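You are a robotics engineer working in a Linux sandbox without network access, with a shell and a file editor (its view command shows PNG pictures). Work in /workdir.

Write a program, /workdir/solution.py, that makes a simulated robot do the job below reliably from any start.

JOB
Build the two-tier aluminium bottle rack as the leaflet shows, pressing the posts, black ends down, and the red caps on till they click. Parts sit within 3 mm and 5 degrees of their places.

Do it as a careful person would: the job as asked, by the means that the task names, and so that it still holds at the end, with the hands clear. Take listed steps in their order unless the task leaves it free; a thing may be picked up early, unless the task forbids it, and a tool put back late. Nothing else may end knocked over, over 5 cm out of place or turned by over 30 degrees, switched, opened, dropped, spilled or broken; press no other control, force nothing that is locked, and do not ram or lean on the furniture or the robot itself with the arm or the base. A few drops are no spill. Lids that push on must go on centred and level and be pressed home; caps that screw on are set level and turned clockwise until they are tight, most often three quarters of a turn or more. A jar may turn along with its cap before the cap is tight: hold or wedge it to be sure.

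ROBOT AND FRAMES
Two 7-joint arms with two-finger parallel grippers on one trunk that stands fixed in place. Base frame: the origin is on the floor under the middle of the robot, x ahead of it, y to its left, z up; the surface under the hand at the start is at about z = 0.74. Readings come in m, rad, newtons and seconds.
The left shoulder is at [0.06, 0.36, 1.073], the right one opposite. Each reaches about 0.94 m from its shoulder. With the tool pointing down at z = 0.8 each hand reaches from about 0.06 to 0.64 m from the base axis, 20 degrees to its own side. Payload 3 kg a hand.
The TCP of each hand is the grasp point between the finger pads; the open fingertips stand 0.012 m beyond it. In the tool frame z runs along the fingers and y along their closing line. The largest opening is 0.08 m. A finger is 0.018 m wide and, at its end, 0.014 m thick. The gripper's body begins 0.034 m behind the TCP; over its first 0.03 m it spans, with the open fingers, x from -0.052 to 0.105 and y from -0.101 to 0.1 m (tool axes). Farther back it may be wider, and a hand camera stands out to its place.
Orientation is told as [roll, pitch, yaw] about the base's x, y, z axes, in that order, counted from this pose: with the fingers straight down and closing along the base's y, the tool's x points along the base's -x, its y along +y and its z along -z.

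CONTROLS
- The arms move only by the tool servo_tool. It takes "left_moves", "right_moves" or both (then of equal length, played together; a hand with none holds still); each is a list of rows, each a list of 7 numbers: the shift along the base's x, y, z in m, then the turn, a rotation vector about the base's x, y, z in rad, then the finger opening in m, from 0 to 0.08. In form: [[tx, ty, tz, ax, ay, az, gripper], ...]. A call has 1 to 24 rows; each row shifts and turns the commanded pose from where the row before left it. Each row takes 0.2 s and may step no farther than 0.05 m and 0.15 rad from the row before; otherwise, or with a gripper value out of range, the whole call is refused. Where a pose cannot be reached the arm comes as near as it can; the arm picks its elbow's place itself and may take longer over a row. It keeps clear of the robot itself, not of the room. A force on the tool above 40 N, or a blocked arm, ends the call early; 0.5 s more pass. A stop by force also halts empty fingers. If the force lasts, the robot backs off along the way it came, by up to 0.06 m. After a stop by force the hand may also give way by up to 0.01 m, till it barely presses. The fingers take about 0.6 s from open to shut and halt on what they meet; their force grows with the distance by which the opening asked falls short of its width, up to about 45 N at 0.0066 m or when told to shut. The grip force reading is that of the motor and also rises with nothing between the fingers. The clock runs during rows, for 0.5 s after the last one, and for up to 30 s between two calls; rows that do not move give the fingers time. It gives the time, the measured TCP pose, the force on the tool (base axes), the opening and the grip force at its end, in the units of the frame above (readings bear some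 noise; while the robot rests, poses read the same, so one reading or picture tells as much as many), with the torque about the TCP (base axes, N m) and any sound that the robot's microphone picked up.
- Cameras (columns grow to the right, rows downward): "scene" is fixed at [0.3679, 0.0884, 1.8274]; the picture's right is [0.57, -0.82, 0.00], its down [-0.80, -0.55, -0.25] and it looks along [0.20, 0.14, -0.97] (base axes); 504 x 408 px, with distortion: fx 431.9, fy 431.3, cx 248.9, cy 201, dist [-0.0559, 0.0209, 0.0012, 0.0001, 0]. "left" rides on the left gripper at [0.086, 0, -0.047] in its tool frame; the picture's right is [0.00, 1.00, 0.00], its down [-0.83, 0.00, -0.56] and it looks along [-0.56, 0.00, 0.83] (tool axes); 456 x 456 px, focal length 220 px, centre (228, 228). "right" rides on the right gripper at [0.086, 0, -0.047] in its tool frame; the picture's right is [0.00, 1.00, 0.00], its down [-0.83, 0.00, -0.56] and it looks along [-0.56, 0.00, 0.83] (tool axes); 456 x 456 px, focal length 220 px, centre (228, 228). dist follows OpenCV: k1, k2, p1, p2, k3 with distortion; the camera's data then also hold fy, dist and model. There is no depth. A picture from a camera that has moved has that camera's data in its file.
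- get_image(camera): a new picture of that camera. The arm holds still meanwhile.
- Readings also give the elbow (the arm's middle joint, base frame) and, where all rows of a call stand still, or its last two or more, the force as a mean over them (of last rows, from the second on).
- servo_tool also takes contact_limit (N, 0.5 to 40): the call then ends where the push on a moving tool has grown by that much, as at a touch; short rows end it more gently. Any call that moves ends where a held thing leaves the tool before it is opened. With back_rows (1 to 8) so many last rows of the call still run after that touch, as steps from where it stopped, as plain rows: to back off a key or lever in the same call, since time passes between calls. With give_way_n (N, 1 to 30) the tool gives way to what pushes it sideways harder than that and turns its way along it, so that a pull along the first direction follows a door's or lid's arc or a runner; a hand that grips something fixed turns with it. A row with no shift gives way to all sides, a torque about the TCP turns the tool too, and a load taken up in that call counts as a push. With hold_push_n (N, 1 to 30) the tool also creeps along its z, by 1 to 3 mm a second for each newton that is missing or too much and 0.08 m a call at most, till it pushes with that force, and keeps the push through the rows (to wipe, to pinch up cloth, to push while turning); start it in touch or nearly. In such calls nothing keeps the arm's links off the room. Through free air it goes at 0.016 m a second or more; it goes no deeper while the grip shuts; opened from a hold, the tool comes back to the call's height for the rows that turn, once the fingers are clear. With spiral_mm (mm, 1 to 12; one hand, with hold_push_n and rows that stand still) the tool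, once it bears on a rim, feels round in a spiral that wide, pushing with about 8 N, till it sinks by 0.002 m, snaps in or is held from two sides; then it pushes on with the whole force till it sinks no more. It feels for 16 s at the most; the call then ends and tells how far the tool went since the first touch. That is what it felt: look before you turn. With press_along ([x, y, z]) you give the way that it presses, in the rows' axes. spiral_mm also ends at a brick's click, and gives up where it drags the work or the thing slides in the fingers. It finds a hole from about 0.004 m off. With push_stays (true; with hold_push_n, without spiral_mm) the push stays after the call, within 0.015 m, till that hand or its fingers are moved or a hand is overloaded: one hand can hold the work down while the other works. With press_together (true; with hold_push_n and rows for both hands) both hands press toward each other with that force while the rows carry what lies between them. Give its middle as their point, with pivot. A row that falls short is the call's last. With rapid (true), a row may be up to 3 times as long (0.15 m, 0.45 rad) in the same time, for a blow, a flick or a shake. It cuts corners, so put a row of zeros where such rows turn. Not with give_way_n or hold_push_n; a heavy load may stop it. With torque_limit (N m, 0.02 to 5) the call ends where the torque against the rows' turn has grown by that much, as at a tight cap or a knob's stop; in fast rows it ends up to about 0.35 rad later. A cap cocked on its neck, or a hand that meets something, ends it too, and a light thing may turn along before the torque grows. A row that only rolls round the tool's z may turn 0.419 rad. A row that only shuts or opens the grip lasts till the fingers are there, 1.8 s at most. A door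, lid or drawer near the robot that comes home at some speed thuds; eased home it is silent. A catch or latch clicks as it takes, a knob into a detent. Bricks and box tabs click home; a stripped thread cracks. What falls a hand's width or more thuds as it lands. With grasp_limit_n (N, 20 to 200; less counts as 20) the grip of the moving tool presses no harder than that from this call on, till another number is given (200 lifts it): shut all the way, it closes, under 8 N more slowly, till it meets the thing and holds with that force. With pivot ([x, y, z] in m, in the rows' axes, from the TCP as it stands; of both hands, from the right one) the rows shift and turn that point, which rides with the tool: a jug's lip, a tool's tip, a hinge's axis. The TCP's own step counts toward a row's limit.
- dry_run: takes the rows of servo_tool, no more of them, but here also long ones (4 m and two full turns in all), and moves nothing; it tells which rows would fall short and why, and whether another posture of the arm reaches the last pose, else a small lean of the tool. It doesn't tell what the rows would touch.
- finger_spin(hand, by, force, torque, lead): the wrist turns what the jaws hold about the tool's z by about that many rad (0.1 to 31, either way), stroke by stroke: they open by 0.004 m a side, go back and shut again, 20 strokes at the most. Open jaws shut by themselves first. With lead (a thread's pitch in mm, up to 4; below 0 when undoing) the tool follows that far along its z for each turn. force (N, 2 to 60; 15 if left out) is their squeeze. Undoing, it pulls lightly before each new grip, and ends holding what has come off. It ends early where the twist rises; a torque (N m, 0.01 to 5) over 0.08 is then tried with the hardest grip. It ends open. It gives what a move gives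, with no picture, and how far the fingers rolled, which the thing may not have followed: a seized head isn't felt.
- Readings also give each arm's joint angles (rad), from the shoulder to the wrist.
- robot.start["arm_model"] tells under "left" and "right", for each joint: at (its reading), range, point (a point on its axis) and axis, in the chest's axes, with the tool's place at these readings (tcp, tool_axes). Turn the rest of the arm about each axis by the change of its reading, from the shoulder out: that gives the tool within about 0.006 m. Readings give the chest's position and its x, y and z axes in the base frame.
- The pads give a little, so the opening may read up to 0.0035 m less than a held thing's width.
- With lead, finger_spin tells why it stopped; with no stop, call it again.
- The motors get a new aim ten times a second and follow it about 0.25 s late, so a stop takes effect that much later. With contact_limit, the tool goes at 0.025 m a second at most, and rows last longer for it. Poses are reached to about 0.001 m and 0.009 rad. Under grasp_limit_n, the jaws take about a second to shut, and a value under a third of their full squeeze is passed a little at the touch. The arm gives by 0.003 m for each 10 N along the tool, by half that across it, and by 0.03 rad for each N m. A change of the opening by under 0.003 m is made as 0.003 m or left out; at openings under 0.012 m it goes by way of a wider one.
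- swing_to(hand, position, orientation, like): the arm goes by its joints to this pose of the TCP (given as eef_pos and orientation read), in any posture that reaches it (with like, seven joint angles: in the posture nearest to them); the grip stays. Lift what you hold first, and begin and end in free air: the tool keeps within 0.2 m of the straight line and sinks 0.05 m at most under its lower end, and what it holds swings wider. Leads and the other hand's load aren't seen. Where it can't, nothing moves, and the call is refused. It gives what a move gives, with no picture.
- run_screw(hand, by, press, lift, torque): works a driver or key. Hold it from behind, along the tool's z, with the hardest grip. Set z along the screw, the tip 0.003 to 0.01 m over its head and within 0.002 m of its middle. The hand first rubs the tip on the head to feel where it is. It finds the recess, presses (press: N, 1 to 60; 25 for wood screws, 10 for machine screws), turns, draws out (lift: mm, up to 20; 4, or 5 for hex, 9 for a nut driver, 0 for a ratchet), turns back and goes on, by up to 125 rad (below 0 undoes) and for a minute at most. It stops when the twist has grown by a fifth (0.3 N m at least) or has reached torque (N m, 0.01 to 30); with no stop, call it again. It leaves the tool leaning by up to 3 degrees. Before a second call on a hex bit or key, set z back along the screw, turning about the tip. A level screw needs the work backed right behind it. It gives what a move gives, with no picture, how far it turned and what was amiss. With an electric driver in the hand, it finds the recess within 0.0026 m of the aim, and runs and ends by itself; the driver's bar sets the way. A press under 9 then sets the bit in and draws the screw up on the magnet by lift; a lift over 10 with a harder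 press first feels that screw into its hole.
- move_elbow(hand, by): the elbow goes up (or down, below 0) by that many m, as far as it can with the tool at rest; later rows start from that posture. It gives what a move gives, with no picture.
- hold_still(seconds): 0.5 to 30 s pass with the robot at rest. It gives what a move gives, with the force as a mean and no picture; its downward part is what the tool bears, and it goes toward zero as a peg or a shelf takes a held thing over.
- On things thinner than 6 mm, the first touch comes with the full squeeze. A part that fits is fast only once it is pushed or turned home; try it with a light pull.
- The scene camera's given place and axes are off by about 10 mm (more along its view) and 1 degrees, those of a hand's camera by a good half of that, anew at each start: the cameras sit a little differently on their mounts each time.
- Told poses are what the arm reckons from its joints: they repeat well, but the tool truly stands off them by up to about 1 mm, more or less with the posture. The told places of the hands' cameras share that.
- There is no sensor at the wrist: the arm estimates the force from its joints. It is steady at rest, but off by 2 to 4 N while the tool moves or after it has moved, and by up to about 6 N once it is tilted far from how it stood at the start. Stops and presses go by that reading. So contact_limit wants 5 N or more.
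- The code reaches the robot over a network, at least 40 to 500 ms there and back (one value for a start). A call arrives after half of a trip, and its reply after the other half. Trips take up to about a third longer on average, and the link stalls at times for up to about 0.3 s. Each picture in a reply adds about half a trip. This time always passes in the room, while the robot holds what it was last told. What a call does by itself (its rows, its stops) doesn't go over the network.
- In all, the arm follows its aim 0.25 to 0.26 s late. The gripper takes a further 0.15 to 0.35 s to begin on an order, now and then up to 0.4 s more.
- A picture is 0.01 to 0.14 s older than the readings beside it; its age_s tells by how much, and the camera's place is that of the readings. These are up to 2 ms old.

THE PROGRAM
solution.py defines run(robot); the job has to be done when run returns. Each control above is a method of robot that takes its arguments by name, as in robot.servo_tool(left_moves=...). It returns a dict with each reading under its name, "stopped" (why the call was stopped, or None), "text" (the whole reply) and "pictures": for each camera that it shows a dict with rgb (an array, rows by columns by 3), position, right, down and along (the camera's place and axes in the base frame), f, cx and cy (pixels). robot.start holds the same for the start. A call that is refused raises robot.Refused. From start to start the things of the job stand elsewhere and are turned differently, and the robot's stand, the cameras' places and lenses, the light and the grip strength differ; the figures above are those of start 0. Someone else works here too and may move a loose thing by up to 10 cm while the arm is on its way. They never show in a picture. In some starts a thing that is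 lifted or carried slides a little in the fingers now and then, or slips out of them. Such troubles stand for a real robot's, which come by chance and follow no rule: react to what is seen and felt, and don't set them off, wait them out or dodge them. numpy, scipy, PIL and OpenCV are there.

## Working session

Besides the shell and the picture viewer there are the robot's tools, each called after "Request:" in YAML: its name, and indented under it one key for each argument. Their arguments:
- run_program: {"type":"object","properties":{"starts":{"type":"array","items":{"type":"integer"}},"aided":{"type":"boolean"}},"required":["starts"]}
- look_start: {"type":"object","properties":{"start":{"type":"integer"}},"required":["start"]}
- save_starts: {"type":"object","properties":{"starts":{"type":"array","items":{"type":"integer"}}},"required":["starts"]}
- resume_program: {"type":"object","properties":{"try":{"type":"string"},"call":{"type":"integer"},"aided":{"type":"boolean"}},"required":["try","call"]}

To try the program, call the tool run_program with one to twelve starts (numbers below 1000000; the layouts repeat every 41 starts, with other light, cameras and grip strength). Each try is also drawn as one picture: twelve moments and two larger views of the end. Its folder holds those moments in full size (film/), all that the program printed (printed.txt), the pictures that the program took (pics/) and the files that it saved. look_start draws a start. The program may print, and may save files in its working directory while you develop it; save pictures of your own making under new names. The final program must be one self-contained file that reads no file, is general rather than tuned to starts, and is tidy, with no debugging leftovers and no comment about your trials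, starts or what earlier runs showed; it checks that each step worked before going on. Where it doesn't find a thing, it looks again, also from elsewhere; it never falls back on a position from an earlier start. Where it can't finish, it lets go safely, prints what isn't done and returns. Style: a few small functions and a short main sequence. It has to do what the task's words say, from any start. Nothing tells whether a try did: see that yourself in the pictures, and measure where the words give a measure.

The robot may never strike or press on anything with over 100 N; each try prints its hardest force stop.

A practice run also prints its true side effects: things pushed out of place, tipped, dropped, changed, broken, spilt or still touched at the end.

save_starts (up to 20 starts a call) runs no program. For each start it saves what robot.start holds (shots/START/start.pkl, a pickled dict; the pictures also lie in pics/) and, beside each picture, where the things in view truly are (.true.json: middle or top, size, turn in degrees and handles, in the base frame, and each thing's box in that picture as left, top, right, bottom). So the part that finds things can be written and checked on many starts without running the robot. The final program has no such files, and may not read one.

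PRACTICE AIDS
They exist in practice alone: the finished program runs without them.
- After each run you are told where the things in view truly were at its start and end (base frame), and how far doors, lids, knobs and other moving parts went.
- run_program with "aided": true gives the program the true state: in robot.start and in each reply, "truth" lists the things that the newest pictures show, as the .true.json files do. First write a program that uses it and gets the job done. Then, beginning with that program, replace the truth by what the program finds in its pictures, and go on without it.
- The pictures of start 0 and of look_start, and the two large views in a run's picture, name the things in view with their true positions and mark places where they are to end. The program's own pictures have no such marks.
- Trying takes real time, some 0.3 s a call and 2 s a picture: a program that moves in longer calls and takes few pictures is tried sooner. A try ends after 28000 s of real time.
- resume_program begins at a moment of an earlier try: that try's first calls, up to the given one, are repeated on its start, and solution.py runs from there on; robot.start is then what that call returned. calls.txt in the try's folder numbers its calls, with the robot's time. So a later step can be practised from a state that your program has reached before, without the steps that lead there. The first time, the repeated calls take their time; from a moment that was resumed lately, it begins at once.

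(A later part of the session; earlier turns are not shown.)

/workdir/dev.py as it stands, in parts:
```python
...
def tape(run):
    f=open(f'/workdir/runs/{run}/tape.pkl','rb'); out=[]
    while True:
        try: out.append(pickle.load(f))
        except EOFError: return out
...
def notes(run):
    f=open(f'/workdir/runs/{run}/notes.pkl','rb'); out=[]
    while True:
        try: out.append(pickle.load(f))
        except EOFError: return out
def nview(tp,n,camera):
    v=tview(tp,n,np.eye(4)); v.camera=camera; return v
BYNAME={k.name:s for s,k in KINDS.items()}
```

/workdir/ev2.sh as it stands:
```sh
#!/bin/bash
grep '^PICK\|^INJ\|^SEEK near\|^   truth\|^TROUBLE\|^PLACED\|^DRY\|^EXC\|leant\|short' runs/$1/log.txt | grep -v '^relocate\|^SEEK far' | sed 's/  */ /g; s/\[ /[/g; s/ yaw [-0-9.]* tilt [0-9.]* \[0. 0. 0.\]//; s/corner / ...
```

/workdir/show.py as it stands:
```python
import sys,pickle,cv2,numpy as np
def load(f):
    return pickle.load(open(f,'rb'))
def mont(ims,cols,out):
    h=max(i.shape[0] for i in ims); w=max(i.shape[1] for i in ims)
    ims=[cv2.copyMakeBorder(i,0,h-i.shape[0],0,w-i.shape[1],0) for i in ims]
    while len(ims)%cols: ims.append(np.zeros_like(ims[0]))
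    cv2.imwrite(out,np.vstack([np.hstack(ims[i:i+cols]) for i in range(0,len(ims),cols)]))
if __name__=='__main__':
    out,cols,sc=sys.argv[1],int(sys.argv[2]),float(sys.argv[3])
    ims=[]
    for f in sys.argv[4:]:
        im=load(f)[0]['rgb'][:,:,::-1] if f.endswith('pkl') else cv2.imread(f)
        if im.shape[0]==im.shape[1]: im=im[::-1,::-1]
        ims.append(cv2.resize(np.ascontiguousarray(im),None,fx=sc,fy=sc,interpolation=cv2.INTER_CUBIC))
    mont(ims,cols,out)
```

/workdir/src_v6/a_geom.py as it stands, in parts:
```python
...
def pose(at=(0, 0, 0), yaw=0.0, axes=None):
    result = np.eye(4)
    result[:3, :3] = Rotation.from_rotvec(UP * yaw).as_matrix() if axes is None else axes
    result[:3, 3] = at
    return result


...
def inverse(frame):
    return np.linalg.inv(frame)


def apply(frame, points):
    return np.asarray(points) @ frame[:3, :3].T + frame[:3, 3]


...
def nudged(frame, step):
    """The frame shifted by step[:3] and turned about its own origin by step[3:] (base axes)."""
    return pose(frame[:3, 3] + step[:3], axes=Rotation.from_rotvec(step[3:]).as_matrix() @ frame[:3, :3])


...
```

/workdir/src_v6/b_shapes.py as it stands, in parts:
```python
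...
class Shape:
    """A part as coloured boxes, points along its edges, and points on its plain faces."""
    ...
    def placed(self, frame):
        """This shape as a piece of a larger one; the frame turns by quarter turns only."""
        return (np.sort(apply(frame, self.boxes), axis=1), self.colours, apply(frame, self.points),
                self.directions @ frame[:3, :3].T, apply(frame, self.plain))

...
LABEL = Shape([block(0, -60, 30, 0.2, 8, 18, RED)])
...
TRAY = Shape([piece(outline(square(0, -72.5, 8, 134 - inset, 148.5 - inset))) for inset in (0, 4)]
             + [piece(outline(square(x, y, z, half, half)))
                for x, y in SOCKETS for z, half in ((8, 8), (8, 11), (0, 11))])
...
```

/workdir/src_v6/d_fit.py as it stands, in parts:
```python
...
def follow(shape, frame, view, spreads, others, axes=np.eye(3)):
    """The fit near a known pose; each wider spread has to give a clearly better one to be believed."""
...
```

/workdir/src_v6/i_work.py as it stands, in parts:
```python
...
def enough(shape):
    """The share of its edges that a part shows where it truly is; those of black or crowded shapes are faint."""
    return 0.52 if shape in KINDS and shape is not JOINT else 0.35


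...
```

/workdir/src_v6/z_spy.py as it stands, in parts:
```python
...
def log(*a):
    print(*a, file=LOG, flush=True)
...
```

Request:
run_program:
  starts: [108,109,110,111,112,113,114,115,116,117]

```text
start 108: the program ran to its end; ended at 862 s after 434 calls; force stops 0; side effects: none; picture: runs/029_start108/film.png
truly, at the start (base frame, m): rack base frame middle [0.68, 0.167, 0.765], turned 68.0 degrees; rack shelf middle [0.537, 0.435, 0.767], turned 1.0 degrees; rack shelf middle [0.858, 0.523, 0.768], turned -74.0 degrees; corner joint middle [0.723, -0.067, 0.775], turned -90.0 degrees; corner joint middle [0.723, -0.129, 0.775], turned -90.0 degrees; corner joint middle [0.723, -0.191, 0.775], turned -90.0 degrees; corner joint middle [0.723, -0.253, 0.775], turned -90.0 degrees; long rail middle [0.623, -0.137, 0.754], turned -90.0 degrees; short rail middle [0.67, -0.077, 0.754], turned -90.0 degrees; long rail middle [0.576, -0.137, 0.754], turned -90.0 degrees; short rail middle [0.67, -0.197, 0.754], turned -90.0 degrees; back guard rail middle [0.77, -0.159, 0.763], turned -90.0 degrees; long post middle [0.822, -0.047, 0.794], turned -90.0 degrees; long post middle [0.822, -0.092, 0.794], turned -90.0 degrees; long post middle [0.822, -0.137, 0.794], turned -90.0 degrees; long post middle [0.822, -0.182, 0.794], turned -90.0 degrees
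truly, at the end (base frame, m): rack base frame middle [0.45, 0.042, 0.765], turned 90.0 degrees; rack shelf middle [0.45, 0.041, 0.779], turned 90.0 degrees; rack shelf middle [0.45, 0.041, 0.903], turned -89.0 degrees; corner joint middle [0.406, 0.145, 0.879], turned -90.0 degrees; corner joint middle [0.407, -0.062, 0.879], turned 0.0 degrees; corner joint middle [0.492, 0.145, 0.879], turned -179.0 degrees; corner joint middle [0.494, -0.061, 0.879], turned 90.0 degrees; long rail middle [0.4, 0.041, 0.878], turned -90.0 degrees; short rail middle [0.451, -0.068, 0.878], turned -180.0 degrees; back guard rail middle [0.4, 0.041, 0.938], turned -90.0 degrees; long post middle [0.4, 0.152, 0.818], turned -90.0 degrees; long post middle [0.4, -0.068, 0.818], turned -90.0 degrees; long post middle [0.5, -0.068, 0.818], turned -90.0 degrees; short post middle [0.399, 0.152, 0.915], turned -90.0 degrees; red end cap middle [0.499, 0.152, 0.903], turned -89.0 degrees; short post middle [0.4, -0.069, 0.915], turned -90.0 degrees
The rack is built.

start 109: the program ran to its end; ended at 927 s after 474 calls; force stops 0; side effects: none; picture: runs/029_start109/film.png
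truly, at the start (base frame, m): rack base frame middle [0.582, 0.127, 0.765], turned -137.0 degrees; rack shelf middle [0.491, 0.392, 0.767], turned 21.0 degrees; rack shelf middle [0.747, 0.4, 0.773], turned 85.0 degrees; corner joint middle [0.659, -0.081, 0.775], turned -86.0 degrees; corner joint middle [0.664, -0.143, 0.775], turned -86.0 degrees; corner joint middle [0.668, -0.205, 0.775], turned -86.0 degrees; corner joint middle [0.673, -0.267, 0.775], turned -86.0 degrees; long rail middle [0.564, -0.158, 0.754], turned -86.0 degrees; short rail middle [0.607, -0.095, 0.754], turned -86.0 degrees; long rail middle [0.518, -0.162, 0.754], turned -86.0 degrees; short rail middle [0.616, -0.215, 0.754], turned -86.0 degrees; back guard rail middle [0.713, -0.169, 0.763], turned -86.0 degrees; long post middle [0.756, -0.053, 0.794], turned -86.0 degrees; long post middle [0.759, -0.098, 0.794], turned -86.0 degrees; long post middle [0.763, -0.143, 0.794], turned -86.0 degrees; long post middle [0.766, -0.188, 0.794], turned -86.0 degrees
truly, at the end (base frame, m): rack base frame middle [0.395, 0.032, 0.765], turned -90.0 degrees; rack shelf middle [0.395, 0.033, 0.779], turned 90.0 degrees; rack shelf middle [0.395, 0.032, 0.903], turned 90.0 degrees; corner joint middle [0.438, -0.071, 0.879], turned 90.0 degrees; corner joint middle [0.438, 0.136, 0.879], turned 180.0 degrees; corner joint middle [0.352, -0.071, 0.879], turned 0.0 degrees; corner joint middle [0.352, 0.135, 0.879], turned -90.0 degrees; long rail middle [0.345, 0.032, 0.878], turned -90.0 degrees; back guard rail middle [0.445, 0.032, 0.938], turned -90.0 degrees; long post middle [0.345, 0.142, 0.818], turned -90.0 degrees; long post middle [0.345, -0.078, 0.818], turned -90.0 degrees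; short post middle [0.445, 0.143, 0.915], turned -90.0 degrees; red end cap middle [0.345, -0.078, 0.903], turned -91.0 degrees; short post middle [0.445, -0.078, 0.915], turned -90.0 degrees; red end cap middle [0.345, 0.142, 0.903], turned -90.0 degrees; yellow t-shirt middle [0.593, -0.47, 0.772], its own corners (two of the hem, then the upper outer ends) [[0.514, -0.475, 0.741], [0.586, -0.467, 0.741], [0.643, -0.569, 0.741], [0.538, -0.394, 0.741]], the middle of its top edge [0.677, -0.493, 0.745], 20% lying open
The rack is built.

start 110: the program ran to its end; ended at 1551 s after 725 calls; force stops 0; side effects: none; picture: runs/029_start110/film.png
truly, at the start (base frame, m): rack base frame middle [0.643, 0.175, 0.765], turned 29.0 degrees; rack shelf middle [0.498, 0.507, 0.767], turned 168.0 degrees; rack shelf middle [0.745, 0.522, 0.773], turned -91.0 degrees; corner joint middle [0.674, -0.02, 0.775], turned -86.0 degrees; corner joint middle [0.678, -0.082, 0.775], turned -86.0 degrees; corner joint middle [0.683, -0.144, 0.775], turned -86.0 degrees; corner joint middle [0.687, -0.206, 0.775], turned -86.0 degrees; long rail middle [0.579, -0.098, 0.754], turned -86.0 degrees; short rail middle [0.621, -0.034, 0.754], turned -86.0 degrees; long rail middle [0.532, -0.101, 0.754], turned -86.0 degrees; short rail middle [0.63, -0.154, 0.754], turned -86.0 degrees; back guard rail middle [0.727, -0.108, 0.763], turned -86.0 degrees; long post middle [0.771, 0.008, 0.794], turned -86.0 degrees; long post middle [0.774, -0.037, 0.794], turned -86.0 degrees; long post middle [0.777, -0.082, 0.794], turned -86.0 degrees; long post middle [0.781, -0.127, 0.794], turned -86.0 degrees
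truly, at the end (base frame, m): rack base frame middle [0.407, 0.089, 0.765], turned 90.0 degrees; rack shelf middle [0.407, 0.089, 0.779], turned 90.0 degrees; rack shelf middle [0.407, 0.089, 0.903], turned -90.0 degrees; corner joint middle [0.451, -0.014, 0.879], turned 90.0 degrees; corner joint middle [0.449, 0.192, 0.879], turned -179.0 degrees; corner joint middle [0.365, -0.014, 0.879], turned 1.0 degrees; corner joint middle [0.363, 0.192, 0.879], turned -89.0 degrees; long rail middle [0.357, 0.089, 0.878], turned -90.0 degrees; short rail middle [0.408, -0.021, 0.878], turned -179.0 degrees; back guard rail middle [0.357, 0.089, 0.938], turned -89.0 degrees; long post middle [0.458, -0.02, 0.818], turned 1.0 degrees; long post middle [0.358, -0.021, 0.818], turned -89.0 degrees; long post middle [0.356, 0.199, 0.818], turned -90.0 degrees; short post middle [0.358, -0.021, 0.915], turned -89.0 degrees; red end cap middle [0.456, 0.199, 0.903], turned -89.0 degrees; short post middle [0.356, 0.199, 0.915], turned -89.0 degrees
Trouble: the long post left the fingers
Trouble: the right hand did not get where it should
Trouble: the fingers missed the corner joint
Trouble: the corner joint left the fingers
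The rack is built.

start 111: the program ran to its end; ended at 870 s after 441 calls; force stops 0; side effects: none; picture: runs/029_start111/film.png
truly, at the start (base frame, m): rack base frame middle [0.635, 0.328, 0.765], turned -105.0 degrees; rack shelf middle [0.549, 0.612, 0.767], turned -99.0 degrees; rack shelf middle [0.78, 0.683, 0.773], turned -96.0 degrees; corner joint middle [0.713, 0.128, 0.775], turned -89.0 degrees; corner joint middle [0.714, 0.066, 0.775], turned -89.0 degrees; corner joint middle [0.715, 0.004, 0.775], turned -89.0 degrees; corner joint middle [0.717, -0.058, 0.775], turned -89.0 degrees; long rail middle [0.614, 0.056, 0.754], turned -89.0 degrees; short rail middle [0.66, 0.117, 0.754], turned -89.0 degrees; long rail middle [0.567, 0.055, 0.754], turned -89.0 degrees; short rail middle [0.662, -0.003, 0.754], turned -89.0 degrees; back guard rail middle [0.762, 0.037, 0.763], turned -89.0 degrees; long post middle [0.811, 0.15, 0.794], turned -89.0 degrees; long post middle [0.812, 0.105, 0.794], turned -89.0 degrees; long post middle [0.813, 0.06, 0.794], turned -89.0 degrees; long post middle [0.814, 0.015, 0.794], turned -89.0 degrees
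truly, at the end (base frame, m): rack base frame middle [0.387, 0.185, 0.765], turned -90.0 degrees; rack shelf middle [0.387, 0.185, 0.779], turned -89.0 degrees; rack shelf middle [0.386, 0.185, 0.903], turned -89.0 degrees; corner joint middle [0.43, 0.082, 0.879], turned 90.0 degrees; corner joint middle [0.429, 0.288, 0.879], turned -180.0 degrees; corner joint middle [0.345, 0.081, 0.879], turned 0.0 degrees; corner joint middle [0.343, 0.288, 0.879], turned -89.0 degrees; long rail middle [0.337, 0.185, 0.878], turned -90.0 degrees; short rail middle [0.388, 0.075, 0.878], turned -179.0 degrees; back guard rail middle [0.436, 0.185, 0.938], turned -89.0 degrees; long post middle [0.438, 0.075, 0.818], turned -90.0 degrees; long post middle [0.338, 0.075, 0.818], turned -89.0 degrees; long post middle [0.336, 0.295, 0.818], turned -90.0 degrees; short post middle [0.438, 0.075, 0.915], turned -90.0 degrees; red end cap middle [0.336, 0.295, 0.903], turned -89.0 degrees; short post middle [0.436, 0.295, 0.915], turned -90.0 degrees
The rack is built.

start 112: the program ran to its end; ended at 765 s after 447 calls; force stops 0; side effects: none; picture: runs/029_start112/film.png
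truly, at the start (base frame, m): rack base frame middle [0.661, 0.229, 0.765], turned -179.0 degrees; rack shelf middle [0.557, 0.421, 0.769], turned -164.0 degrees; rack shelf middle [0.802, 0.464, 0.772], turned 93.0 degrees; corner joint middle [0.73, -0.023, 0.775], turned -90.0 degrees; corner joint middle [0.73, -0.085, 0.775], turned -90.0 degrees; corner joint middle [0.73, -0.147, 0.775], turned -90.0 degrees; corner joint middle [0.73, -0.209, 0.775], turned -90.0 degrees; long rail middle [0.63, -0.093, 0.754], turned -90.0 degrees; short rail middle [0.677, -0.033, 0.754], turned -90.0 degrees; long rail middle [0.583, -0.093, 0.754], turned -90.0 degrees; short rail middle [0.677, -0.153, 0.754], turned -90.0 degrees; back guard rail middle [0.777, -0.115, 0.763], turned -90.0 degrees; long post middle [0.829, -0.002, 0.794], turned -90.0 degrees; long post middle [0.829, -0.047, 0.794], turned -90.0 degrees; long post middle [0.829, -0.092, 0.794], turned -90.0 degrees; long post middle [0.829, -0.137, 0.794], turned -90.0 degrees
truly, at the end (base frame, m): rack base frame middle [0.458, 0.085, 0.765], turned -90.0 degrees; rack shelf middle [0.458, 0.085, 0.779], turned -90.0 degrees; rack shelf middle [0.458, 0.086, 0.903], turned 90.0 degrees; corner joint middle [0.415, -0.018, 0.879], turned 0.0 degrees; corner joint middle [0.415, 0.189, 0.879], turned -90.0 degrees; corner joint middle [0.501, -0.017, 0.879], turned 90.0 degrees; corner joint middle [0.501, 0.189, 0.879], turned -180.0 degrees; long rail middle [0.408, 0.085, 0.878], turned -90.0 degrees; short rail middle [0.458, -0.024, 0.878], turned -180.0 degrees; back guard rail middle [0.508, 0.085, 0.938], turned -90.0 degrees; long post middle [0.407, 0.195, 0.818], turned -90.0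 degrees; long post middle [0.408, -0.025, 0.818], turned -90.0 degrees; long post middle [0.508, -0.025, 0.818], turned -90.0 degrees; short post middle [0.507, 0.196, 0.915], turned -90.0 degrees; red end cap middle [0.408, 0.196, 0.903], turned -90.0 degrees; short post middle [0.508, -0.024, 0.915], turned -90.0 degrees
The rack is built.

start 113: the program ran to its end; ended at 934 s after 441 calls; force stops 0; side effects: none; picture: runs/029_start113/film.png
truly, at the start (base frame, m): rack base frame middle [0.633, 0.301, 0.765], turned -88.0 degrees; rack shelf middle [0.561, 0.614, 0.769], turned 176.0 degrees; rack shelf middle [0.856, 0.634, 0.77], turned -161.0 degrees; corner joint middle [0.71, 0.033, 0.775], turned -87.0 degrees; corner joint middle [0.713, -0.029, 0.775], turned -87.0 degrees; corner joint middle [0.716, -0.091, 0.775], turned -87.0 degrees; corner joint middle [0.718, -0.153, 0.775], turned -87.0 degrees; long rail middle [0.613, -0.042, 0.754], turned -87.0 degrees; short rail middle [0.658, 0.02, 0.754], turned -87.0 degrees; long rail middle [0.566, -0.044, 0.754], turned -87.0 degrees; short rail middle [0.663, -0.099, 0.754], turned -87.0 degrees; back guard rail middle [0.761, -0.057, 0.763], turned -87.0 degrees; long post middle [0.808, 0.058, 0.794], turned -87.0 degrees; long post middle [0.81, 0.013, 0.794], turned -87.0 degrees; long post middle [0.812, -0.032, 0.794], turned -87.0 degrees; long post middle [0.814, -0.077, 0.794], turned -87.0 degrees
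truly, at the end (base frame, m): rack base frame middle [0.443, 0.143, 0.765], turned -90.0 degrees; rack shelf middle [0.444, 0.142, 0.779], turned -90.0 degrees; rack shelf middle [0.443, 0.142, 0.903], turned -90.0 degrees; corner joint middle [0.486, 0.246, 0.879], turned -179.0 degrees; corner joint middle [0.487, 0.04, 0.879], turned 90.0 degrees; corner joint middle [0.4, 0.246, 0.879], turned -90.0 degrees; corner joint middle [0.401, 0.04, 0.879], turned 0.0 degrees; long rail middle [0.393, 0.143, 0.878], turned -90.0 degrees; back guard rail middle [0.494, 0.143, 0.938], turned -90.0 degrees; long post middle [0.393, 0.252, 0.818], turned -90.0 degrees; long post middle [0.394, 0.032, 0.818], turned -90.0 degrees; short post middle [0.494, 0.033, 0.915], turned -90.0 degrees; red end cap middle [0.393, 0.253, 0.903], turned -90.0 degrees; short post middle [0.493, 0.253, 0.915], turned -90.0 degrees; red end cap middle [0.394, 0.033, 0.903], turned -90.0 degrees; yellow t-shirt middle [0.643, -0.37, 0.772], its own corners (two of the hem, then the upper outer ends) [[0.564, -0.375, 0.741], [0.636, -0.367, 0.741], [0.693, -0.469, 0.741], [0.588, -0.294, 0.741]], the middle of its top edge [0.727, -0.393, 0.745], 20% lying open
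The rack is built.

start 114: the program ran to its end; ended at 855 s after 481 calls; force stops 0; side effects: none; picture: runs/029_start114/film.png
truly, at the start (base frame, m): rack base frame middle [0.662, 0.281, 0.765], turned -92.0 degrees; rack shelf middle [0.524, 0.563, 0.771], turned 118.0 degrees; rack shelf middle [0.731, 0.642, 0.773], turned 86.0 degrees; corner joint middle [0.68, 0.077, 0.775], turned -90.0 degrees; corner joint middle [0.68, 0.015, 0.775], turned -90.0 degrees; corner joint middle [0.68, -0.047, 0.775], turned -90.0 degrees; corner joint middle [0.68, -0.109, 0.775], turned -90.0 degrees; long rail middle [0.58, 0.007, 0.754], turned -90.0 degrees; short rail middle [0.627, 0.067, 0.754], turned -90.0 degrees; long rail middle [0.533, 0.007, 0.754], turned -90.0 degrees; short rail middle [0.627, -0.053, 0.754], turned -90.0 degrees; back guard rail middle [0.727, -0.015, 0.763], turned -90.0 degrees; long post middle [0.779, 0.098, 0.794], turned -90.0 degrees; long post middle [0.779, 0.053, 0.794], turned -90.0 degrees; long post middle [0.779, 0.008, 0.794], turned -90.0 degrees; long post middle [0.779, -0.037, 0.794], turned -90.0 degrees
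truly, at the end (base frame, m): rack base frame middle [0.387, 0.186, 0.765], turned -89.0 degrees; rack shelf middle [0.388, 0.186, 0.779], turned 91.0 degrees; rack shelf middle [0.388, 0.187, 0.903], turned 91.0 degrees; corner joint middle [0.343, 0.289, 0.879], turned -89.0 degrees; corner joint middle [0.346, 0.083, 0.879], turned 1.0 degrees; corner joint middle [0.429, 0.29, 0.879], turned -179.0 degrees; corner joint middle [0.432, 0.084, 0.879], turned 90.0 degrees; long rail middle [0.337, 0.185, 0.878], turned -89.0 degrees; short rail middle [0.386, 0.297, 0.878], turned -179.0 degrees; back guard rail middle [0.438, 0.187, 0.938], turned -89.0 degrees; long post middle [0.335, 0.296, 0.818], turned -89.0 degrees; long post middle [0.339, 0.076, 0.818], turned -89.0 degrees; long post middle [0.435, 0.297, 0.818], turned -90.0 degrees; short post middle [0.436, 0.297, 0.915], turned -89.0 degrees; red end cap middle [0.336, 0.296, 0.903], turned -89.0 degrees; short post middle [0.439, 0.077, 0.915], turned -90.0 degrees
Trouble: the base frame is not where it was
The rack is built.

start 115: the program ran to its end; ended at 752 s after 442 calls; force stops 0; side effects: none; picture: runs/029_start115/film.png
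truly, at the start (base frame, m): rack base frame middle [0.678, 0.18, 0.765], turned -160.0 degrees; rack shelf middle [0.519, 0.505, 0.77], turned 86.0 degrees; rack shelf middle [0.742, 0.561, 0.772], turned 143.0 degrees; corner joint middle [0.67, -0.034, 0.775], turned -90.0 degrees; corner joint middle [0.67, -0.096, 0.775], turned -90.0 degrees; corner joint middle [0.67, -0.158, 0.775], turned -90.0 degrees; corner joint middle [0.67, -0.22, 0.775], turned -90.0 degrees; long rail middle [0.57, -0.104, 0.754], turned -90.0 degrees; short rail middle [0.617, -0.044, 0.754], turned -90.0 degrees; long rail middle [0.523, -0.104, 0.754], turned -90.0 degrees; short rail middle [0.617, -0.164, 0.754], turned -90.0 degrees; back guard rail middle [0.717, -0.126, 0.763], turned -90.0 degrees; long post middle [0.769, -0.014, 0.794], turned -90.0 degrees; long post middle [0.769, -0.059, 0.794], turned -90.0 degrees; long post middle [0.769, -0.104, 0.794], turned -90.0 degrees; long post middle [0.769, -0.149, 0.794], turned -90.0 degrees
truly, at the end (base frame, m): rack base frame middle [0.399, 0.075, 0.765], turned -90.0 degrees; rack shelf middle [0.4, 0.075, 0.779], turned 90.0 degrees; rack shelf middle [0.4, 0.075, 0.903], turned 90.0 degrees; corner joint middle [0.356, 0.178, 0.879], turned -91.0 degrees; corner joint middle [0.357, -0.028, 0.879], turned 0.0 degrees; corner joint middle [0.442, 0.179, 0.879], turned -180.0 degrees; corner joint middle [0.443, -0.028, 0.879], turned 90.0 degrees; long rail middle [0.35, 0.076, 0.878], turned -90.0 degrees; short rail middle [0.4, -0.034, 0.878], turned -180.0 degrees; back guard rail middle [0.45, 0.076, 0.938], turned -90.0 degrees; long post middle [0.349, 0.185, 0.818], turned -90.0 degrees; long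 post middle [0.35, -0.035, 0.818], turned -90.0 degrees; long post middle [0.45, -0.035, 0.818], turned -90.0 degrees; short post middle [0.449, 0.186, 0.915], turned -90.0 degrees; red end cap middle [0.349, 0.185, 0.903], turned -91.0 degrees; short post middle [0.45, -0.035, 0.915], turned -90.0 degrees
The rack is built.

start 116: the program ran to its end; ended at 1046 s after 604 calls; force stops 0; side effects: none; picture: runs/029_start116/film.png
truly, at the start (base frame, m): rack base frame middle [0.634, 0.248, 0.765], turned -109.0 degrees; rack shelf middle [0.531, 0.542, 0.771], turned -5.0 degrees; rack shelf middle [0.736, 0.57, 0.773], turned -90.0 degrees; corner joint middle [0.68, 0.027, 0.775], turned -90.0 degrees; corner joint middle [0.68, -0.035, 0.775], turned -90.0 degrees; corner joint middle [0.68, -0.097, 0.775], turned -90.0 degrees; corner joint middle [0.68, -0.159, 0.775], turned -90.0 degrees; long rail middle [0.58, -0.043, 0.754], turned -90.0 degrees; short rail middle [0.627, 0.017, 0.754], turned -90.0 degrees; long rail middle [0.533, -0.043, 0.754], turned -90.0 degrees; short rail middle [0.627, -0.103, 0.754], turned -90.0 degrees; back guard rail middle [0.727, -0.065, 0.763], turned -90.0 degrees; long post middle [0.779, 0.048, 0.794], turned -90.0 degrees; long post middle [0.779, 0.003, 0.794], turned -90.0 degrees; long post middle [0.779, -0.042, 0.794], turned -90.0 degrees; long post middle [0.779, -0.087, 0.794], turned -90.0 degrees
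truly, at the end (base frame, m): rack base frame middle [0.408, 0.134, 0.765], turned -89.0 degrees; rack shelf middle [0.408, 0.134, 0.779], turned 91.0 degrees; rack shelf middle [0.408, 0.134, 0.903], turned -90.0 degrees; corner joint middle [0.451, 0.032, 0.879], turned 90.0 degrees; corner joint middle [0.449, 0.237, 0.879], turned -179.0 degrees; corner joint middle [0.366, 0.031, 0.879], turned 1.0 degrees; corner joint middle [0.364, 0.237, 0.879], turned -89.0 degrees; long rail middle [0.358, 0.134, 0.878], turned -89.0 degrees; short rail middle [0.407, 0.244, 0.878], turned -179.0 degrees; back guard rail middle [0.458, 0.135, 0.938], turned -89.0 degrees; long post middle [0.457, 0.245, 0.818], turned -89.0 degrees; long post middle [0.359, 0.024, 0.818], turned -89.0 degrees; long post middle [0.357, 0.244, 0.818], turned -89.0 degrees; short post middle [0.458, 0.025, 0.915], turned -90.0 degrees; red end cap middle [0.357, 0.244, 0.903], turned -89.0 degrees; short post middle [0.456, 0.245, 0.915], turned -90.0 degrees
Trouble: the short rail left the fingers
Trouble: the short rail left the fingers
The rack is built.

start 117: the program ran to its end; ended at 1348 s after 724 calls; force stops 0; side effects: none; picture: runs/029_start117/film.png
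truly, at the start (base frame, m): rack base frame middle [0.652, 0.129, 0.765], turned -94.0 degrees; rack shelf middle [0.569, 0.459, 0.77], turned 61.0 degrees; rack shelf middle [0.854, 0.507, 0.77], turned -131.0 degrees; corner joint middle [0.722, -0.074, 0.775], turned -92.0 degrees; corner joint middle [0.72, -0.136, 0.775], turned -92.0 degrees; corner joint middle [0.718, -0.198, 0.775], turned -92.0 degrees; corner joint middle [0.716, -0.26, 0.775], turned -92.0 degrees; long rail middle [0.62, -0.141, 0.754], turned -92.0 degrees; short rail middle [0.668, -0.082, 0.754], turned -92.0 degrees; long rail middle [0.573, -0.14, 0.754], turned -92.0 degrees; short rail middle [0.665, -0.202, 0.754], turned -92.0 degrees; back guard rail middle [0.766, -0.167, 0.763], turned -92.0 degrees; long post middle [0.821, -0.056, 0.794], turned -92.0 degrees; long post middle [0.82, -0.101, 0.794], turned -92.0 degrees; long post middle [0.818, -0.146, 0.794], turned -92.0 degrees; long post middle [0.817, -0.191, 0.794], turned -92.0 degrees
truly, at the end (base frame, m): rack base frame middle [0.444, 0.034, 0.765], turned -90.0 degrees; rack shelf middle [0.445, 0.034, 0.779], turned 90.0 degrees; rack shelf middle [0.445, 0.034, 0.903], turned -90.0 degrees; corner joint middle [0.401, -0.069, 0.879], turned 0.0 degrees; corner joint middle [0.402, 0.138, 0.879], turned -90.0 degrees; corner joint middle [0.486, -0.069, 0.879], turned 89.0 degrees; corner joint middle [0.488, 0.137, 0.879], turned 179.0 degrees; long rail middle [0.395, 0.034, 0.878], turned -90.0 degrees; short rail middle [0.444, -0.076, 0.878], turned 180.0 degrees; back guard rail middle [0.494, 0.034, 0.938], turned -91.0 degrees; long post middle [0.394, -0.075, 0.818], turned -90.0 degrees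; long post middle [0.395, 0.145, 0.818], turned -91.0 degrees; long post middle [0.493, -0.076, 0.818], turned -91.0 degrees; short post middle [0.493, -0.076, 0.915], turned -91.0 degrees; red end cap middle [0.394, -0.076, 0.903], turned -90.0 degrees; short post middle [0.495, 0.144, 0.915], turned -91.0 degrees
Trouble: the base frame left the fingers
Trouble: the base frame left the fingers
Trouble: the short rail left the fingers
Trouble: the short rail left the fingers
Trouble: the short rail left the fingers
The rack is built.
```

```bash
cd /workdir && for s in 116 117; do echo == $s; grep -v '^  look\|^   tier' runs/029_start$s/log.txt | awk '/^PICK/{p=$0; h=""} /^hold/{h=h" | "$0} /^SEEK near|^   open/{print substr($0,1,150)} /^TROUBLE/{print p; print "   "h; print "   "last; print $0} /^  move/{last=$0}' | sed 's/  */ /g; s/array//g' | cut -c1-260; done
```

```text
== 116
PICK short rail right [ 0. 0. 15.5] yaw -180.0 tilt 0.0 [0. 0. 0.] 0.034 leans 0.0 0.0 goal [410.5 24.1 869.7] yaw -179.5 tilt 0.2
 | hold 0.82 [-0.4 -1.4 -0.2 0.5 -5.1 -0.8]
 move right [581.5 17.7 896.3] yaw 70.5 tilt 0.2 err [ 171.3 -7.6 -48.7 -0.5 0.2 1224.2] gap 0.0 #255 t=434.5 F=[1.6, -0.8, 2.2] stopped in row 7 (right hand): the held thing left the tool; the commanded pose is now the measured one
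TROUBLE the short rail left the fingers
SEEK near 6 0.8 0.74 [648.5 -14.1 758. ] yaw 36.4 tilt 30.5 [ 0. -0.51 -0.86]
 open [(([ 0. , -0.5, -0.9]), 4.22), (([ 0. , -0.9, 0.5]), 3.54), (([0. , 0.5, 0.9]), 3.43), (([ 0. , 0.9, -0.5]), 3.04)]
PICK short rail left [0. 0. 1.5] yaw -180.0 tilt 45.8 [0. 0. 0.] 0.034 leans 0.8 0.77 goal [645.1 282.4 779.5] yaw 120.0 tilt 90.0
 
 move left [ 387.8 -106.3 782.9] yaw -150.0 tilt 46.0 err [-0.4 -0. -0.2 -0.8 0.8 3.1] gap 0.0 #330 t=565.4 F=[-0.2, 0.4, -2.5] stopped in row 4 (left hand): the held thing left the tool; the commanded pose is now the measured one
TROUBLE the short rail left the fingers
SEEK near 6 0.72 0.63 [ 389.8 -107.2 750.2] yaw -150.2 tilt 0.7 [-0. -0.01 -1. ]
 open [(([ 0., -0., -1.]), 4.03), (([-0., -1., 0.]), 3.23), (([-0., 0., 1.]), 3.17), (([ 0., 1., -0.]), 3.12)]
== 117
PICK base frame right [ 0. 50. 22.5] yaw -0.0 tilt 0.0 [0. 0. 0.] 0.034 leans 0.0 0.0 goal [444. 34.4 740. ] yaw 90.0 tilt 0.0
 | hold 0.79 [-0.1 0.7 -0.1 3.1 -0.2 0.8]
 move right [594.3 131.3 798.4] yaw 86.4 tilt 0.1 err [199.3 97.7 0. -1.4 -2.2 -65.3] gap 0.0 #43 t=91.6 F=[1.1, 0.4, -0.6] stopped in row 1 (right hand): the held thing left the tool; the commanded pose is now the measured one
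TROUBLE the base frame left the fingers
SEEK near 6 0.73 0.82 [642. 131.3 767.8] yaw 86.8 tilt 0.2 [-0. 0. 1.]
PICK base frame right [-30. -50. 22.5] yaw -0.0 tilt 0.0 [0. 0. 0.] 0.034 leans 0.0 0.0 goal [444. 34.4 740. ] yaw 90.0 tilt 0.0
 
 move right [691. 99.4 789. ] yaw 87.1 tilt 0.1 err [ 0.5 0.5 0.9 -1. 0.2 2.8] gap 0.0 #78 t=166.6 F=[-0.9, -0.9, -1.7] stopped in row 4 (right hand): the held thing left the tool; the commanded pose is now the measured one
TROUBLE the base frame left the fingers
SEEK near 6 0.73 0.82 [641.8 131.3 767.7] yaw -93.4 tilt 0.2 [ 0. -0. 1.]
PICK short rail right [ 0. 0. 15.5] yaw -180.0 tilt 0.0 [0. 0. 0.] 0.034 leans 0.0 0.0 goal [443.6 145.5 869. ] yaw 179.4 tilt 0.2
 | hold 0.92 [-0.4 0.7 -0.1 1.5 -2. 6.5]
 move right [ 617.1 -128.3 871.9] yaw 69.8 tilt 0.3 err [ 173.8 -273. -71.8 -3.8 7.3 1222.8] gap 0.0 #321 t=610.5 F=[-0.4, -0.5, 0.9] stopped in row 8 (right hand): the held thing left the tool; the commanded pose is now the measured one
TROUBLE the short rail left the fingers
SEEK near 6 0.74 0.82 [ 619.6 -133.6 774.8] yaw -108.1 tilt 0.4 [ 0. -0.01 1. ]
 open [(([ 0., -0., 1.]), 4.29), (([0., 1., 0.]), 3.57), (([ 0., 0., -1.]), 2.82), (([ 0., -1., -0.]), 3.68)]
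PICK short rail right [ 0. 0. 15.5] yaw -180.0 tilt 0.0 [0. 0. 0.] 0.034 leans 0.0 0.01 goal [441.4 -74.3 870. ] yaw 179.5 tilt 0.5
 | hold 0.91 [-0. 1. -0. 1.2 -0.8 9.7]
 move right [625.7 -79.2 896.4] yaw 72.2 tilt 0.1 err [ 184.8 -4.2 -49.1 1.3 12.9 1261. ] gap 0.0 #392 t=731.2 F=[-1.0, -1.8, 0.7] stopped in row 7 (right hand): the held thing left the tool; the commanded pose is now the measured one
TROUBLE the short rail left the fingers
SEEK near 6 0.78 0.81 [684.4 -89.7 754.5] yaw -37.3 tilt 89.8 [-0.01 1. -0. ]
 open [(([-0., 1., -0.]), 3.92), (([-0., -0., -1.]), 2.75), (([-0., -1., 0.]), 3.69), (([-0., 0., 1.]), 3.91)]
PICK short rail left [ 0. 0. 15.5] yaw -0.0 tilt 0.0 [0. 0. 0.] 0.034 leans 0.0 0.01 goal [441.4 -74.3 870. ] yaw -0.5 tilt 0.5
 | hold 0.6 [-0.5 -0. -0.1 -0.5 6.6 -1.9]
 move left [550.1 43.7 895.4] yaw -42.8 tilt 0.5 err [ 109.3 117.7 -49.5 11.9 1.9 -740.4] gap 0.0 #481 t=885.5 F=[-0.4, -0.8, -0.6] heard: thud | stopped in row 10 (left hand): the held thing left the tool; the commanded pose is now the measured one
TROUBLE the short rail left the fingers
SEEK near 6 0.87 0.79 [576.2 78.8 750.4] yaw -79.0 tilt 0.5 [ 0.01 -0.01 1. ]
 open [(([ 0., -0., 1.]), 4.72), (([0., 1., 0.]), 4.18), (([ 0., 0., -1.]), 3.03), (([ 0., -1., -0.]), 4.13)]
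```

```bash
cd /workdir && ./ev2.sh 029_start110 150 | grep -v '^PLACED' | sed -n '3,30p'; grep -v '^  look\|^   tier' runs/029_start110/log.txt | grep -B3 'TROUBLE the right hand did not\|TROUBLE the fingers' | sed 's/  */ /g' | cut -c1-250
```

```text
PICK long post right [0. 0. 90.5]  0.1 0.1 goal [458.1 -20.6 768.4] yaw -89.9 tilt 0.1
T: long post left the fingers
SEEK near 6 0.71 0.76 [754.3 49.5 758.3] yaw 117.2 tilt 81.0 [-0.99 0.07 -0.16]
PICK long post left [-5.5 0. 82. ]  0.17 0.0 goal [700. 230.4 749.9] yaw 180.0 tilt 90.0
PICK long post right [-12. 0. 82.]  0.6 0.97 goal [410. -129.6 740. ] yaw 180.0 tilt 0.0
DRY every row is in reach
PICK long post right [0. 0. 82.]  0.0 0.0 goal [458.1 -20.6 768.4] yaw -179.9 tilt 0.1
PICK long post right [0. 0. 82.]  0.01 0.0 goal [458.1 -20.6 768.4] yaw -179.9 tilt 0.1
PICK long post right [0. 0. 87.5]  0.0 0.0 goal [459.4 198.2 768.1] yaw -89.9 tilt 0.1
T: right hand did not get where it should
SEEK near 6 0.73 0.81 [411.6 -148.1 790.4] yaw 89.9 tilt 0.1 [0. 0. 1.]
PICK long post right [0. 0. 82.]  0.0 0.0 goal [459.1 198.6 768.4] yaw 90.1 tilt 0.1
PICK long post right [0. 0. 87.5]  0.0 0.0 goal [359. -22. 768.2] yaw -89.7 tilt 0.2
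PICK long post right [0. 0. 82.]  0.0 0.0 goal [358.4 198.2 768.4] yaw -89.6 tilt 0.2
PICK joint right [0. 0. 54.]  0.0 0.0 goal [459.3 -21. 848.4] yaw 90.4 tilt 0.0
PICK joint right [0. 0. 54.]  0.0 0.0 goal [459.3 -21. 848.4] yaw 90.4 tilt 0.0
T: fingers missed the joint
SEEK near 6 0.48 0.59 [665.5 -22.6 778.8] yaw -85.5 tilt 21.5 [-0.02 0.37 0.93]
SEEK near 6 0.5 0.59 [680. -83.1 775.5] yaw -86.1 tilt 0.3 [-0. 0. 1.]
PICK joint right [0. 0. 54.]  0.18 0.2 goal [459.3 -21. 848.4] yaw 90.4 tilt 0.0
T: joint left the fingers
SEEK near 6 0.52 0.59 [651.1 -19.9 775.3] yaw -84.9 tilt 0.2 [-0. -0. 1.]
PICK joint left [0. 0. 54.]  0.0 0.0 goal [459.3 -21. 848.4] yaw 90.4 tilt 0.0
PICK joint right [0. 0. 54.]  0.0 0.0 goal [456.5 199.4 849. ] yaw -179.7 tilt 0.1
PICK joint right [0. 0. 54.]  0.0 0.0 goal [358.9 -21.7 848.4] yaw 0.4 tilt 0.1
PICK joint right [0. 0. 54.]  0.0 0.0 goal [358.1 198.4 849.1] yaw -89.7 tilt 0.2
PICK short rail right [0. 0. 15.5]  0.0 0.0 goal [408.9 -21.2 868.6] yaw -179.6 tilt 0.2
PICK short rail right [0. 0. 15.5]  0.0 0.0 goal [407.9 198.7 868.7] yaw -179.5 tilt 0.1
relocate rack 0.72 [409.3 88.5 740.3] yaw 90.1 tilt 0.1 [-0.3 0.4 0.3 -0.6 -0.7 0.6]
 move right [460.9 200.1 896.7] yaw 0.0 tilt 0.5 err [ 2.3 1.4 10.8 1.8 -6.3 1.2] gap 0.0193 #202 t=441.1 F=[1.5, -3.2, 18.7] 
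 move right [456.7 197.7 876.3] yaw -0.0 tilt 0.0 err [-1.9 -1. -9.6 -1.2 1.7 1.2] gap 0.0193 #203 t=442.2 F=[3.2, -0.9, 2.1] 
TROUBLE the right hand did not get where it should
--
 move right [657.1 -15.7 797.8] yaw 5.5 tilt 0.2 err [ 0. 0.1 -0.2 0.5 4. 4.6] gap 0.0297 {'contact_limit': 8} #310 t=668.7 F=[-0.3, -1.7, 0.2] 
 move right [657.2 -15.8 798. ] yaw 5.4 tilt 0.1 err [ 0.1 -0. 0. 0.6 1. 1.5] gap 0.0188 #311 t=670.5 F=[-0.1, -1.6, 0.1] 
 move right [657.2 -15.8 798. ] yaw 5.4 tilt 0.1 err [ 0.1 -0. 0. 0.4 0.7 1.1] gap 0.0288 #312 t=672.2 F=[-0.3, -1.5, -0.1] 
TROUBLE the fingers missed the corner joint
```

```bash
cd /workdir && grep -v '^  look' runs/029_start110/log.txt | grep -B22 -A9 'TROUBLE the right hand did not' | sed 's/  */ /g' | cut -c1-170; ls runs/029_start110/o19*.jpg runs/029_start110/o20*.jpg
```

```text
 tier 0.83 [ 0. -0. -0.2 0.4 0.4 3.9]
 tier 0.84 [ 0.1 0.1 -0.6 1.2 3.4 3.9]
relocate long post 0.83 [775.9 -38.5 744. ] yaw -85.7 tilt 0.1 [ 0. -0. -0.2 0.3 0.4 2.5]
 move right [775.8 -38.3 862.4] yaw 4.2 tilt 0.1 err [-0.3 0.2 0.9 -0.5 0.7 -2.9] gap 0.0297 #194 t=425.1 F=[-0.7, -0.8, 0.1] 
 move right [775.8 -38.4 831.4] yaw 4.2 tilt 0.1 err [-0.3 0.1 -0.1 -0.5 0.7 -2.9] gap 0.0297 {'contact_limit': 8} #195 t=427.5 F=[-0.6, -0.4, -0.5] 
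 move right [775.8 -38.5 831.5] yaw 4.2 tilt 0.2 err [-0.2 -0. 0. 1.6 0.7 -2.2] gap 0.0199 #196 t=429.3 F=[-0.6, -0.1, -0.4] 
 move right [776. -38.6 856.3] yaw 4.2 tilt 0.1 err [ 0.1 -0.1 -0.2 -0.8 0.4 -1.6] gap 0.0193 #197 t=431.0 F=[0.8, -2.0, -1.0] 
 tier 0.35 [ 1. -0.2 0.4 -4.8 -3.5 0.9]
 tier 0.38 [ -0.6 -0.4 4.4 -3.5 146.1 2.7]
 tier 0.58 [ 1.6 -0. 13.8 -1.9 69.9 1. ]
hold 0.44 [ 1.6 -0. 13.8 -1.9 69.9 1. ]
 move right [775.7 -38.8 886.9] yaw 4.2 tilt 0.2 err [-0.3 -0.3 -0.5 -0.7 2.3 -1.2] gap 0.0193 #199 t=433.6 F=[-0.7, -0.5, -2.3] 
 move right [459.7 197.6 910.6] yaw 0.2 tilt 0.1 err [ 0.7 -0.6 -0. 0.2 0.9 4.8] gap 0.0193 #200 t=438.4 F=[-1.2, -1.7, -0.9] 
 tier 0.45 [ 0.4 1. 0. 2.2 0. -0.4]
 tier 0.54 [ 4.1 0.3 10. 0.5 -5.1 1.4]
 tier 0.55 [ 3.3 0.5 10.6 0.5 -0.1 1.4]
hold 0.47 [ 4.1 0.3 10. 0.5 -5.1 1.4]
 tier 0.72 [-0.3 0.4 0.3 -0.6 -0.7 0.6]
 tier 0.72 [-0.3 0.4 0.3 -0.6 -0.6 0.2]
relocate rack 0.72 [409.3 88.5 740.3] yaw 90.1 tilt 0.1 [-0.3 0.4 0.3 -0.6 -0.7 0.6]
 move right [460.9 200.1 896.7] yaw 0.0 tilt 0.5 err [ 2.3 1.4 10.8 1.8 -6.3 1.2] gap 0.0193 #202 t=441.1 F=[1.5, -3.2, 18.7] 
 move right [456.7 197.7 876.3] yaw -0.0 tilt 0.0 err [-1.9 -1. -9.6 -1.2 1.7 1.2] gap 0.0193 #203 t=442.2 F=[3.2, -0.9, 2.1] 
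TROUBLE the right hand did not get where it should
 move right [456.2 197.4 915.5] yaw 0.0 tilt 0.3 err [-0.5 -0.3 -0.8 -4. 4. 0. ] gap 0.0193 #204 t=444.2 F=[-0.7, -1.8, -2.0] 
 move right [ 410.2 -149.5 865.8] yaw -0.0 tilt 0.2 err [ 0.5 0.1 -1.6 -1.5 3.3 2.9] gap 0.0193 #205 t=449.3 F=[0.4, -0.8, -1.0] 
 move right [ 410. -149.4 861.1] yaw -0.0 tilt 0.2 err [ 0.3 0.2 -1.4 -1.5 3.3 2.9] gap 0.0193 #206 t=450.4 F=[0.3, -1.2, -0.8] 
 tier 0.48 [ 0.2 0.1 -0.1 -4. 14. 0.4]
 tier 0.53 [ 2. -0.2 6. -2.7 27.1 1. ]
 tier 0.61 [-0.4 0.3 7.5 1.9 46.5 -1.5]
hold 0.48 [-0. 0.1 -0. -4.9 6.2 0.4]
 move right [ 409.7 -149.5 856.9] yaw -0.0 tilt 0.2 err [-0. 0.1 -0.6 -1.5 3.3 2.9] gap 0.0193 #208 t=452.7 F=[-0.3, -0.9, -1.0] 
 move right [ 410. -149. 847.4] yaw -0.0 tilt 0.2 err [ 0.3 0.6 26.9 -1.5 3.3 2.9] gap 0.0193 {'contact_limit': 6} #209 t=455.1 F=[0.1, -0.8, -0.4] TOUCH
runs/029_start110/o193.jpg
runs/029_start110/o198.jpg
runs/029_start110/o201.jpg
runs/029_start110/o207.jpg
```

```bash
cd /workdir && python3 - <<'E'
import cv2,numpy as np
ims=[cv2.resize(cv2.imread(f'runs/029_start110/o{n}.jpg')[::-1,::-1][120:620,260:660],None,fx=.9,fy=.9) for n in ('193','198','201','207')]
cv2.imwrite('m.jpg',np.hstack(ims))
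E
```

```text
(no output)
```

View /workdir/m.jpg

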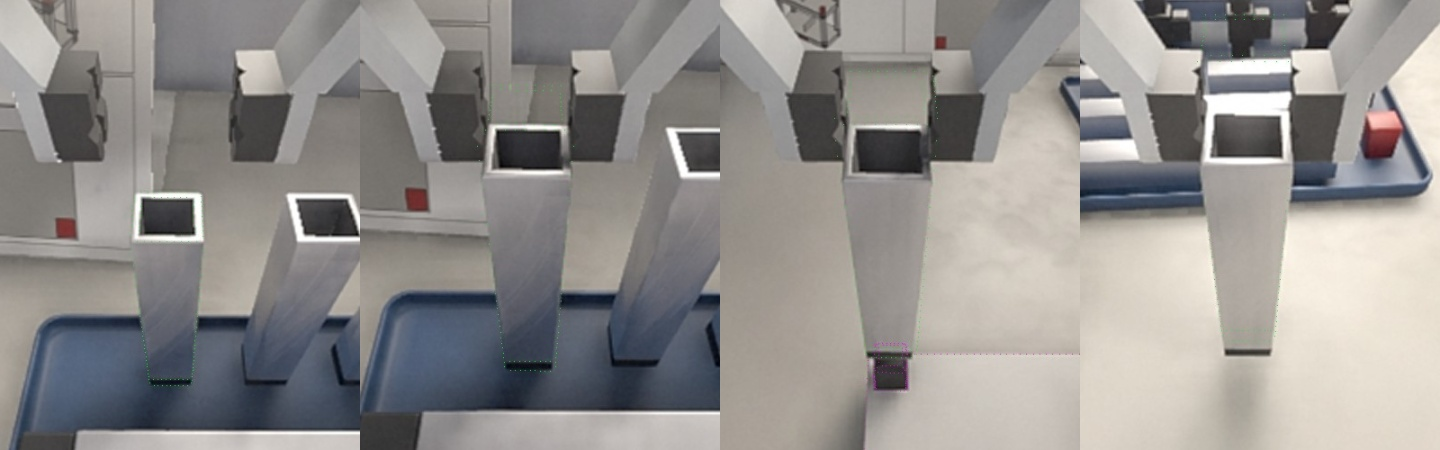

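```bash
cd /workdir && export OMP_NUM_THREADS=1 OPENBLAS_NUM_THREADS=1 && cat > t38.py <<'E'
from dev import *
import dev
dev.log=lambda *a:None
BYNAME.update(label=LABEL,rim=TRAY)
def mkH(*t): return [np.array([a,s,d,0.006,w,0.008]) for a,s,d,w in t]
T1,T2=(0.0007,0.001,0.0003,0.012),(0.003,0.001,0.002,0.05)
V={'old':mkH(T1,T2,(0.007,0.001,0.005,0.15)),'d12':mkH(T1,T2,(0.007,0.001,0.012,0.15))}
def extra(shape,frame,view,others,axes):
    return follow(shape,frame,view,V['d12'],others,axes)
rnd=np.random.default_rng(int(sys.argv[1])); res={}
for run in sys.argv[2:]:
    tp=tape(run); H=[(n,k) for w,n,k in notes(run) if w=='hold' and k['kind']!='base frame']
    for i in rnd.permutation(len(H))[:14]:
        n,k=H[i]; v=nview(tp,n,k['camera']); sh=BYNAME[k['kind']]; others=[(BYNAME[a],T) for a,T in k['others'] if a in BYNAME]
        ih=inverse(v.tool)@k['frame']; pivot=pose(ih[:3,:3].T@ih[:3,3]); shape=Shape([sh.placed(pivot)]); true=k['frame']@inverse(pivot)
        for d in (0,0.010,0.02):
            st=nudged(true,np.array([0,0,d,*(v.tool[:3,1]*rnd.normal()*0.03*(d>0))]))
            for name,S in V.items():
                s,f=follow(shape,st,v,S,others,v.tool[:3,:3]); e=np.linalg.norm(apply(f,shape.middle)-apply(true,shape.middle))
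                res.setdefault((d,name),[]).append('ok' if s>enough(sh) and e<.0015 else 'WRONG '+k['kind'] if s>enough(sh) else 'low')
from collections import Counter
for k,x in res.items(): print(k,dict(Counter(x)))
E
(python3 t38.py 1 028_start100 028_start101 029_start110 > p1.txt 2>&1 &); python3 t38.py 2 028_start105 028_start107 029_start116 > p2.txt 2>&1; sleep 15; cat p1.txt p2.txt
```

```text
(0, 'old') {'ok': 42}
(0, 'd12') {'ok': 42}
(0.01, 'old') {'ok': 29, 'WRONG short rail': 2, 'WRONG long post': 5, 'WRONG long rail': 1, 'low': 3, 'WRONG red cap': 1, 'WRONG shelf': 1}
(0.01, 'd12') {'ok': 29, 'WRONG short rail': 1, 'WRONG long post': 5, 'WRONG long rail': 1, 'low': 3, 'WRONG red cap': 1, 'WRONG corner joint': 1, 'WRONG shelf': 1}
(0.02, 'old') {'WRONG shelf': 1, 'low': 13, 'ok': 16, 'WRONG short rail': 1, 'WRONG long rail': 1, 'WRONG long post': 6, 'WRONG short post': 1, 'WRONG red cap': 1, 'WRONG corner joint': 1, 'WRONG guard rail': 1}
(0.02, 'd12') {'ok': 34, 'low': 5, 'WRONG red cap': 1, 'WRONG guard rail': 1, 'WRONG shelf': 1}
(0, 'old') {'ok': 42}
(0, 'd12') {'ok': 42}
(0.01, 'old') {'low': 3, 'ok': 36, 'WRONG shelf': 2, 'WRONG long post': 1}
(0.01, 'd12') {'ok': 37, 'low': 3, 'WRONG shelf': 2}
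(0.02, 'old') {'ok': 22, 'low': 12, 'WRONG shelf': 3, 'WRONG long post': 2, 'WRONG red cap': 3}
(0.02, 'd12') {'ok': 38, 'low': 2, 'WRONG guard rail': 1, 'WRONG shelf': 1}
```

```bash
cd /workdir && python3 - <<'E'
import glob,re
for f in sorted(glob.glob('runs/02[0-9]*/log.txt')):
    cur=None; out=[]; prev=''
    for l in open(f):
        if l.startswith('PICK'): cur=' '.join(l.split()[1:3]); sk='[0. 0. 0.]' not in l; n=0
        if l.startswith('LEFT'): n=9
        if l.startswith('hold '):
            v=[float(x) for x in re.findall(r'-?\d+\.\d*',l)]; n+=1
            if (abs(v[3])>4 or abs(v[1])>5 or abs(v[5])>90) and not sk and n<9 and v[0]>0.3: out.append(f'{cur}#{n} s{v[0]} x{v[1]} z{v[3]} sw{v[5]:.0f}')
    if out: print(f[5:-8],out)
E
```

```text
020_start21 ['guard rail#1 s0.39 x-0.0 z-5.6 sw-53']
023_start34 ['shelf left#1 s0.65 x1.9 z19.9 sw-6', 'corner joint#2 s0.72 x-1.3 z5.2 sw36']
024_start38 ['long post#1 s0.69 x0.4 z22.9 sw-5']
026_start48 ['corner joint#2 s0.48 x1.2 z4.7 sw-23']
029_start108 ['short rail#1 s0.7 x-0.2 z13.0 sw7']
029_start110 ['long post#1 s0.74 x-5.5 z3.6 sw-77', 'long post#1 s0.44 x1.6 z13.8 sw70', 'long post#2 s0.47 x4.1 z10.0 sw-5']
029_start112 ['short post#1 s0.67 x1.6 z16.0 sw38']
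029_start114 ['corner joint#2 s0.54 x-0.7 z4.8 sw-13', 'corner joint#2 s0.65 x0.0 z4.2 sw22']
029_start116 ['short rail#1 s0.62 x-2.3 z2.2 sw112']
```

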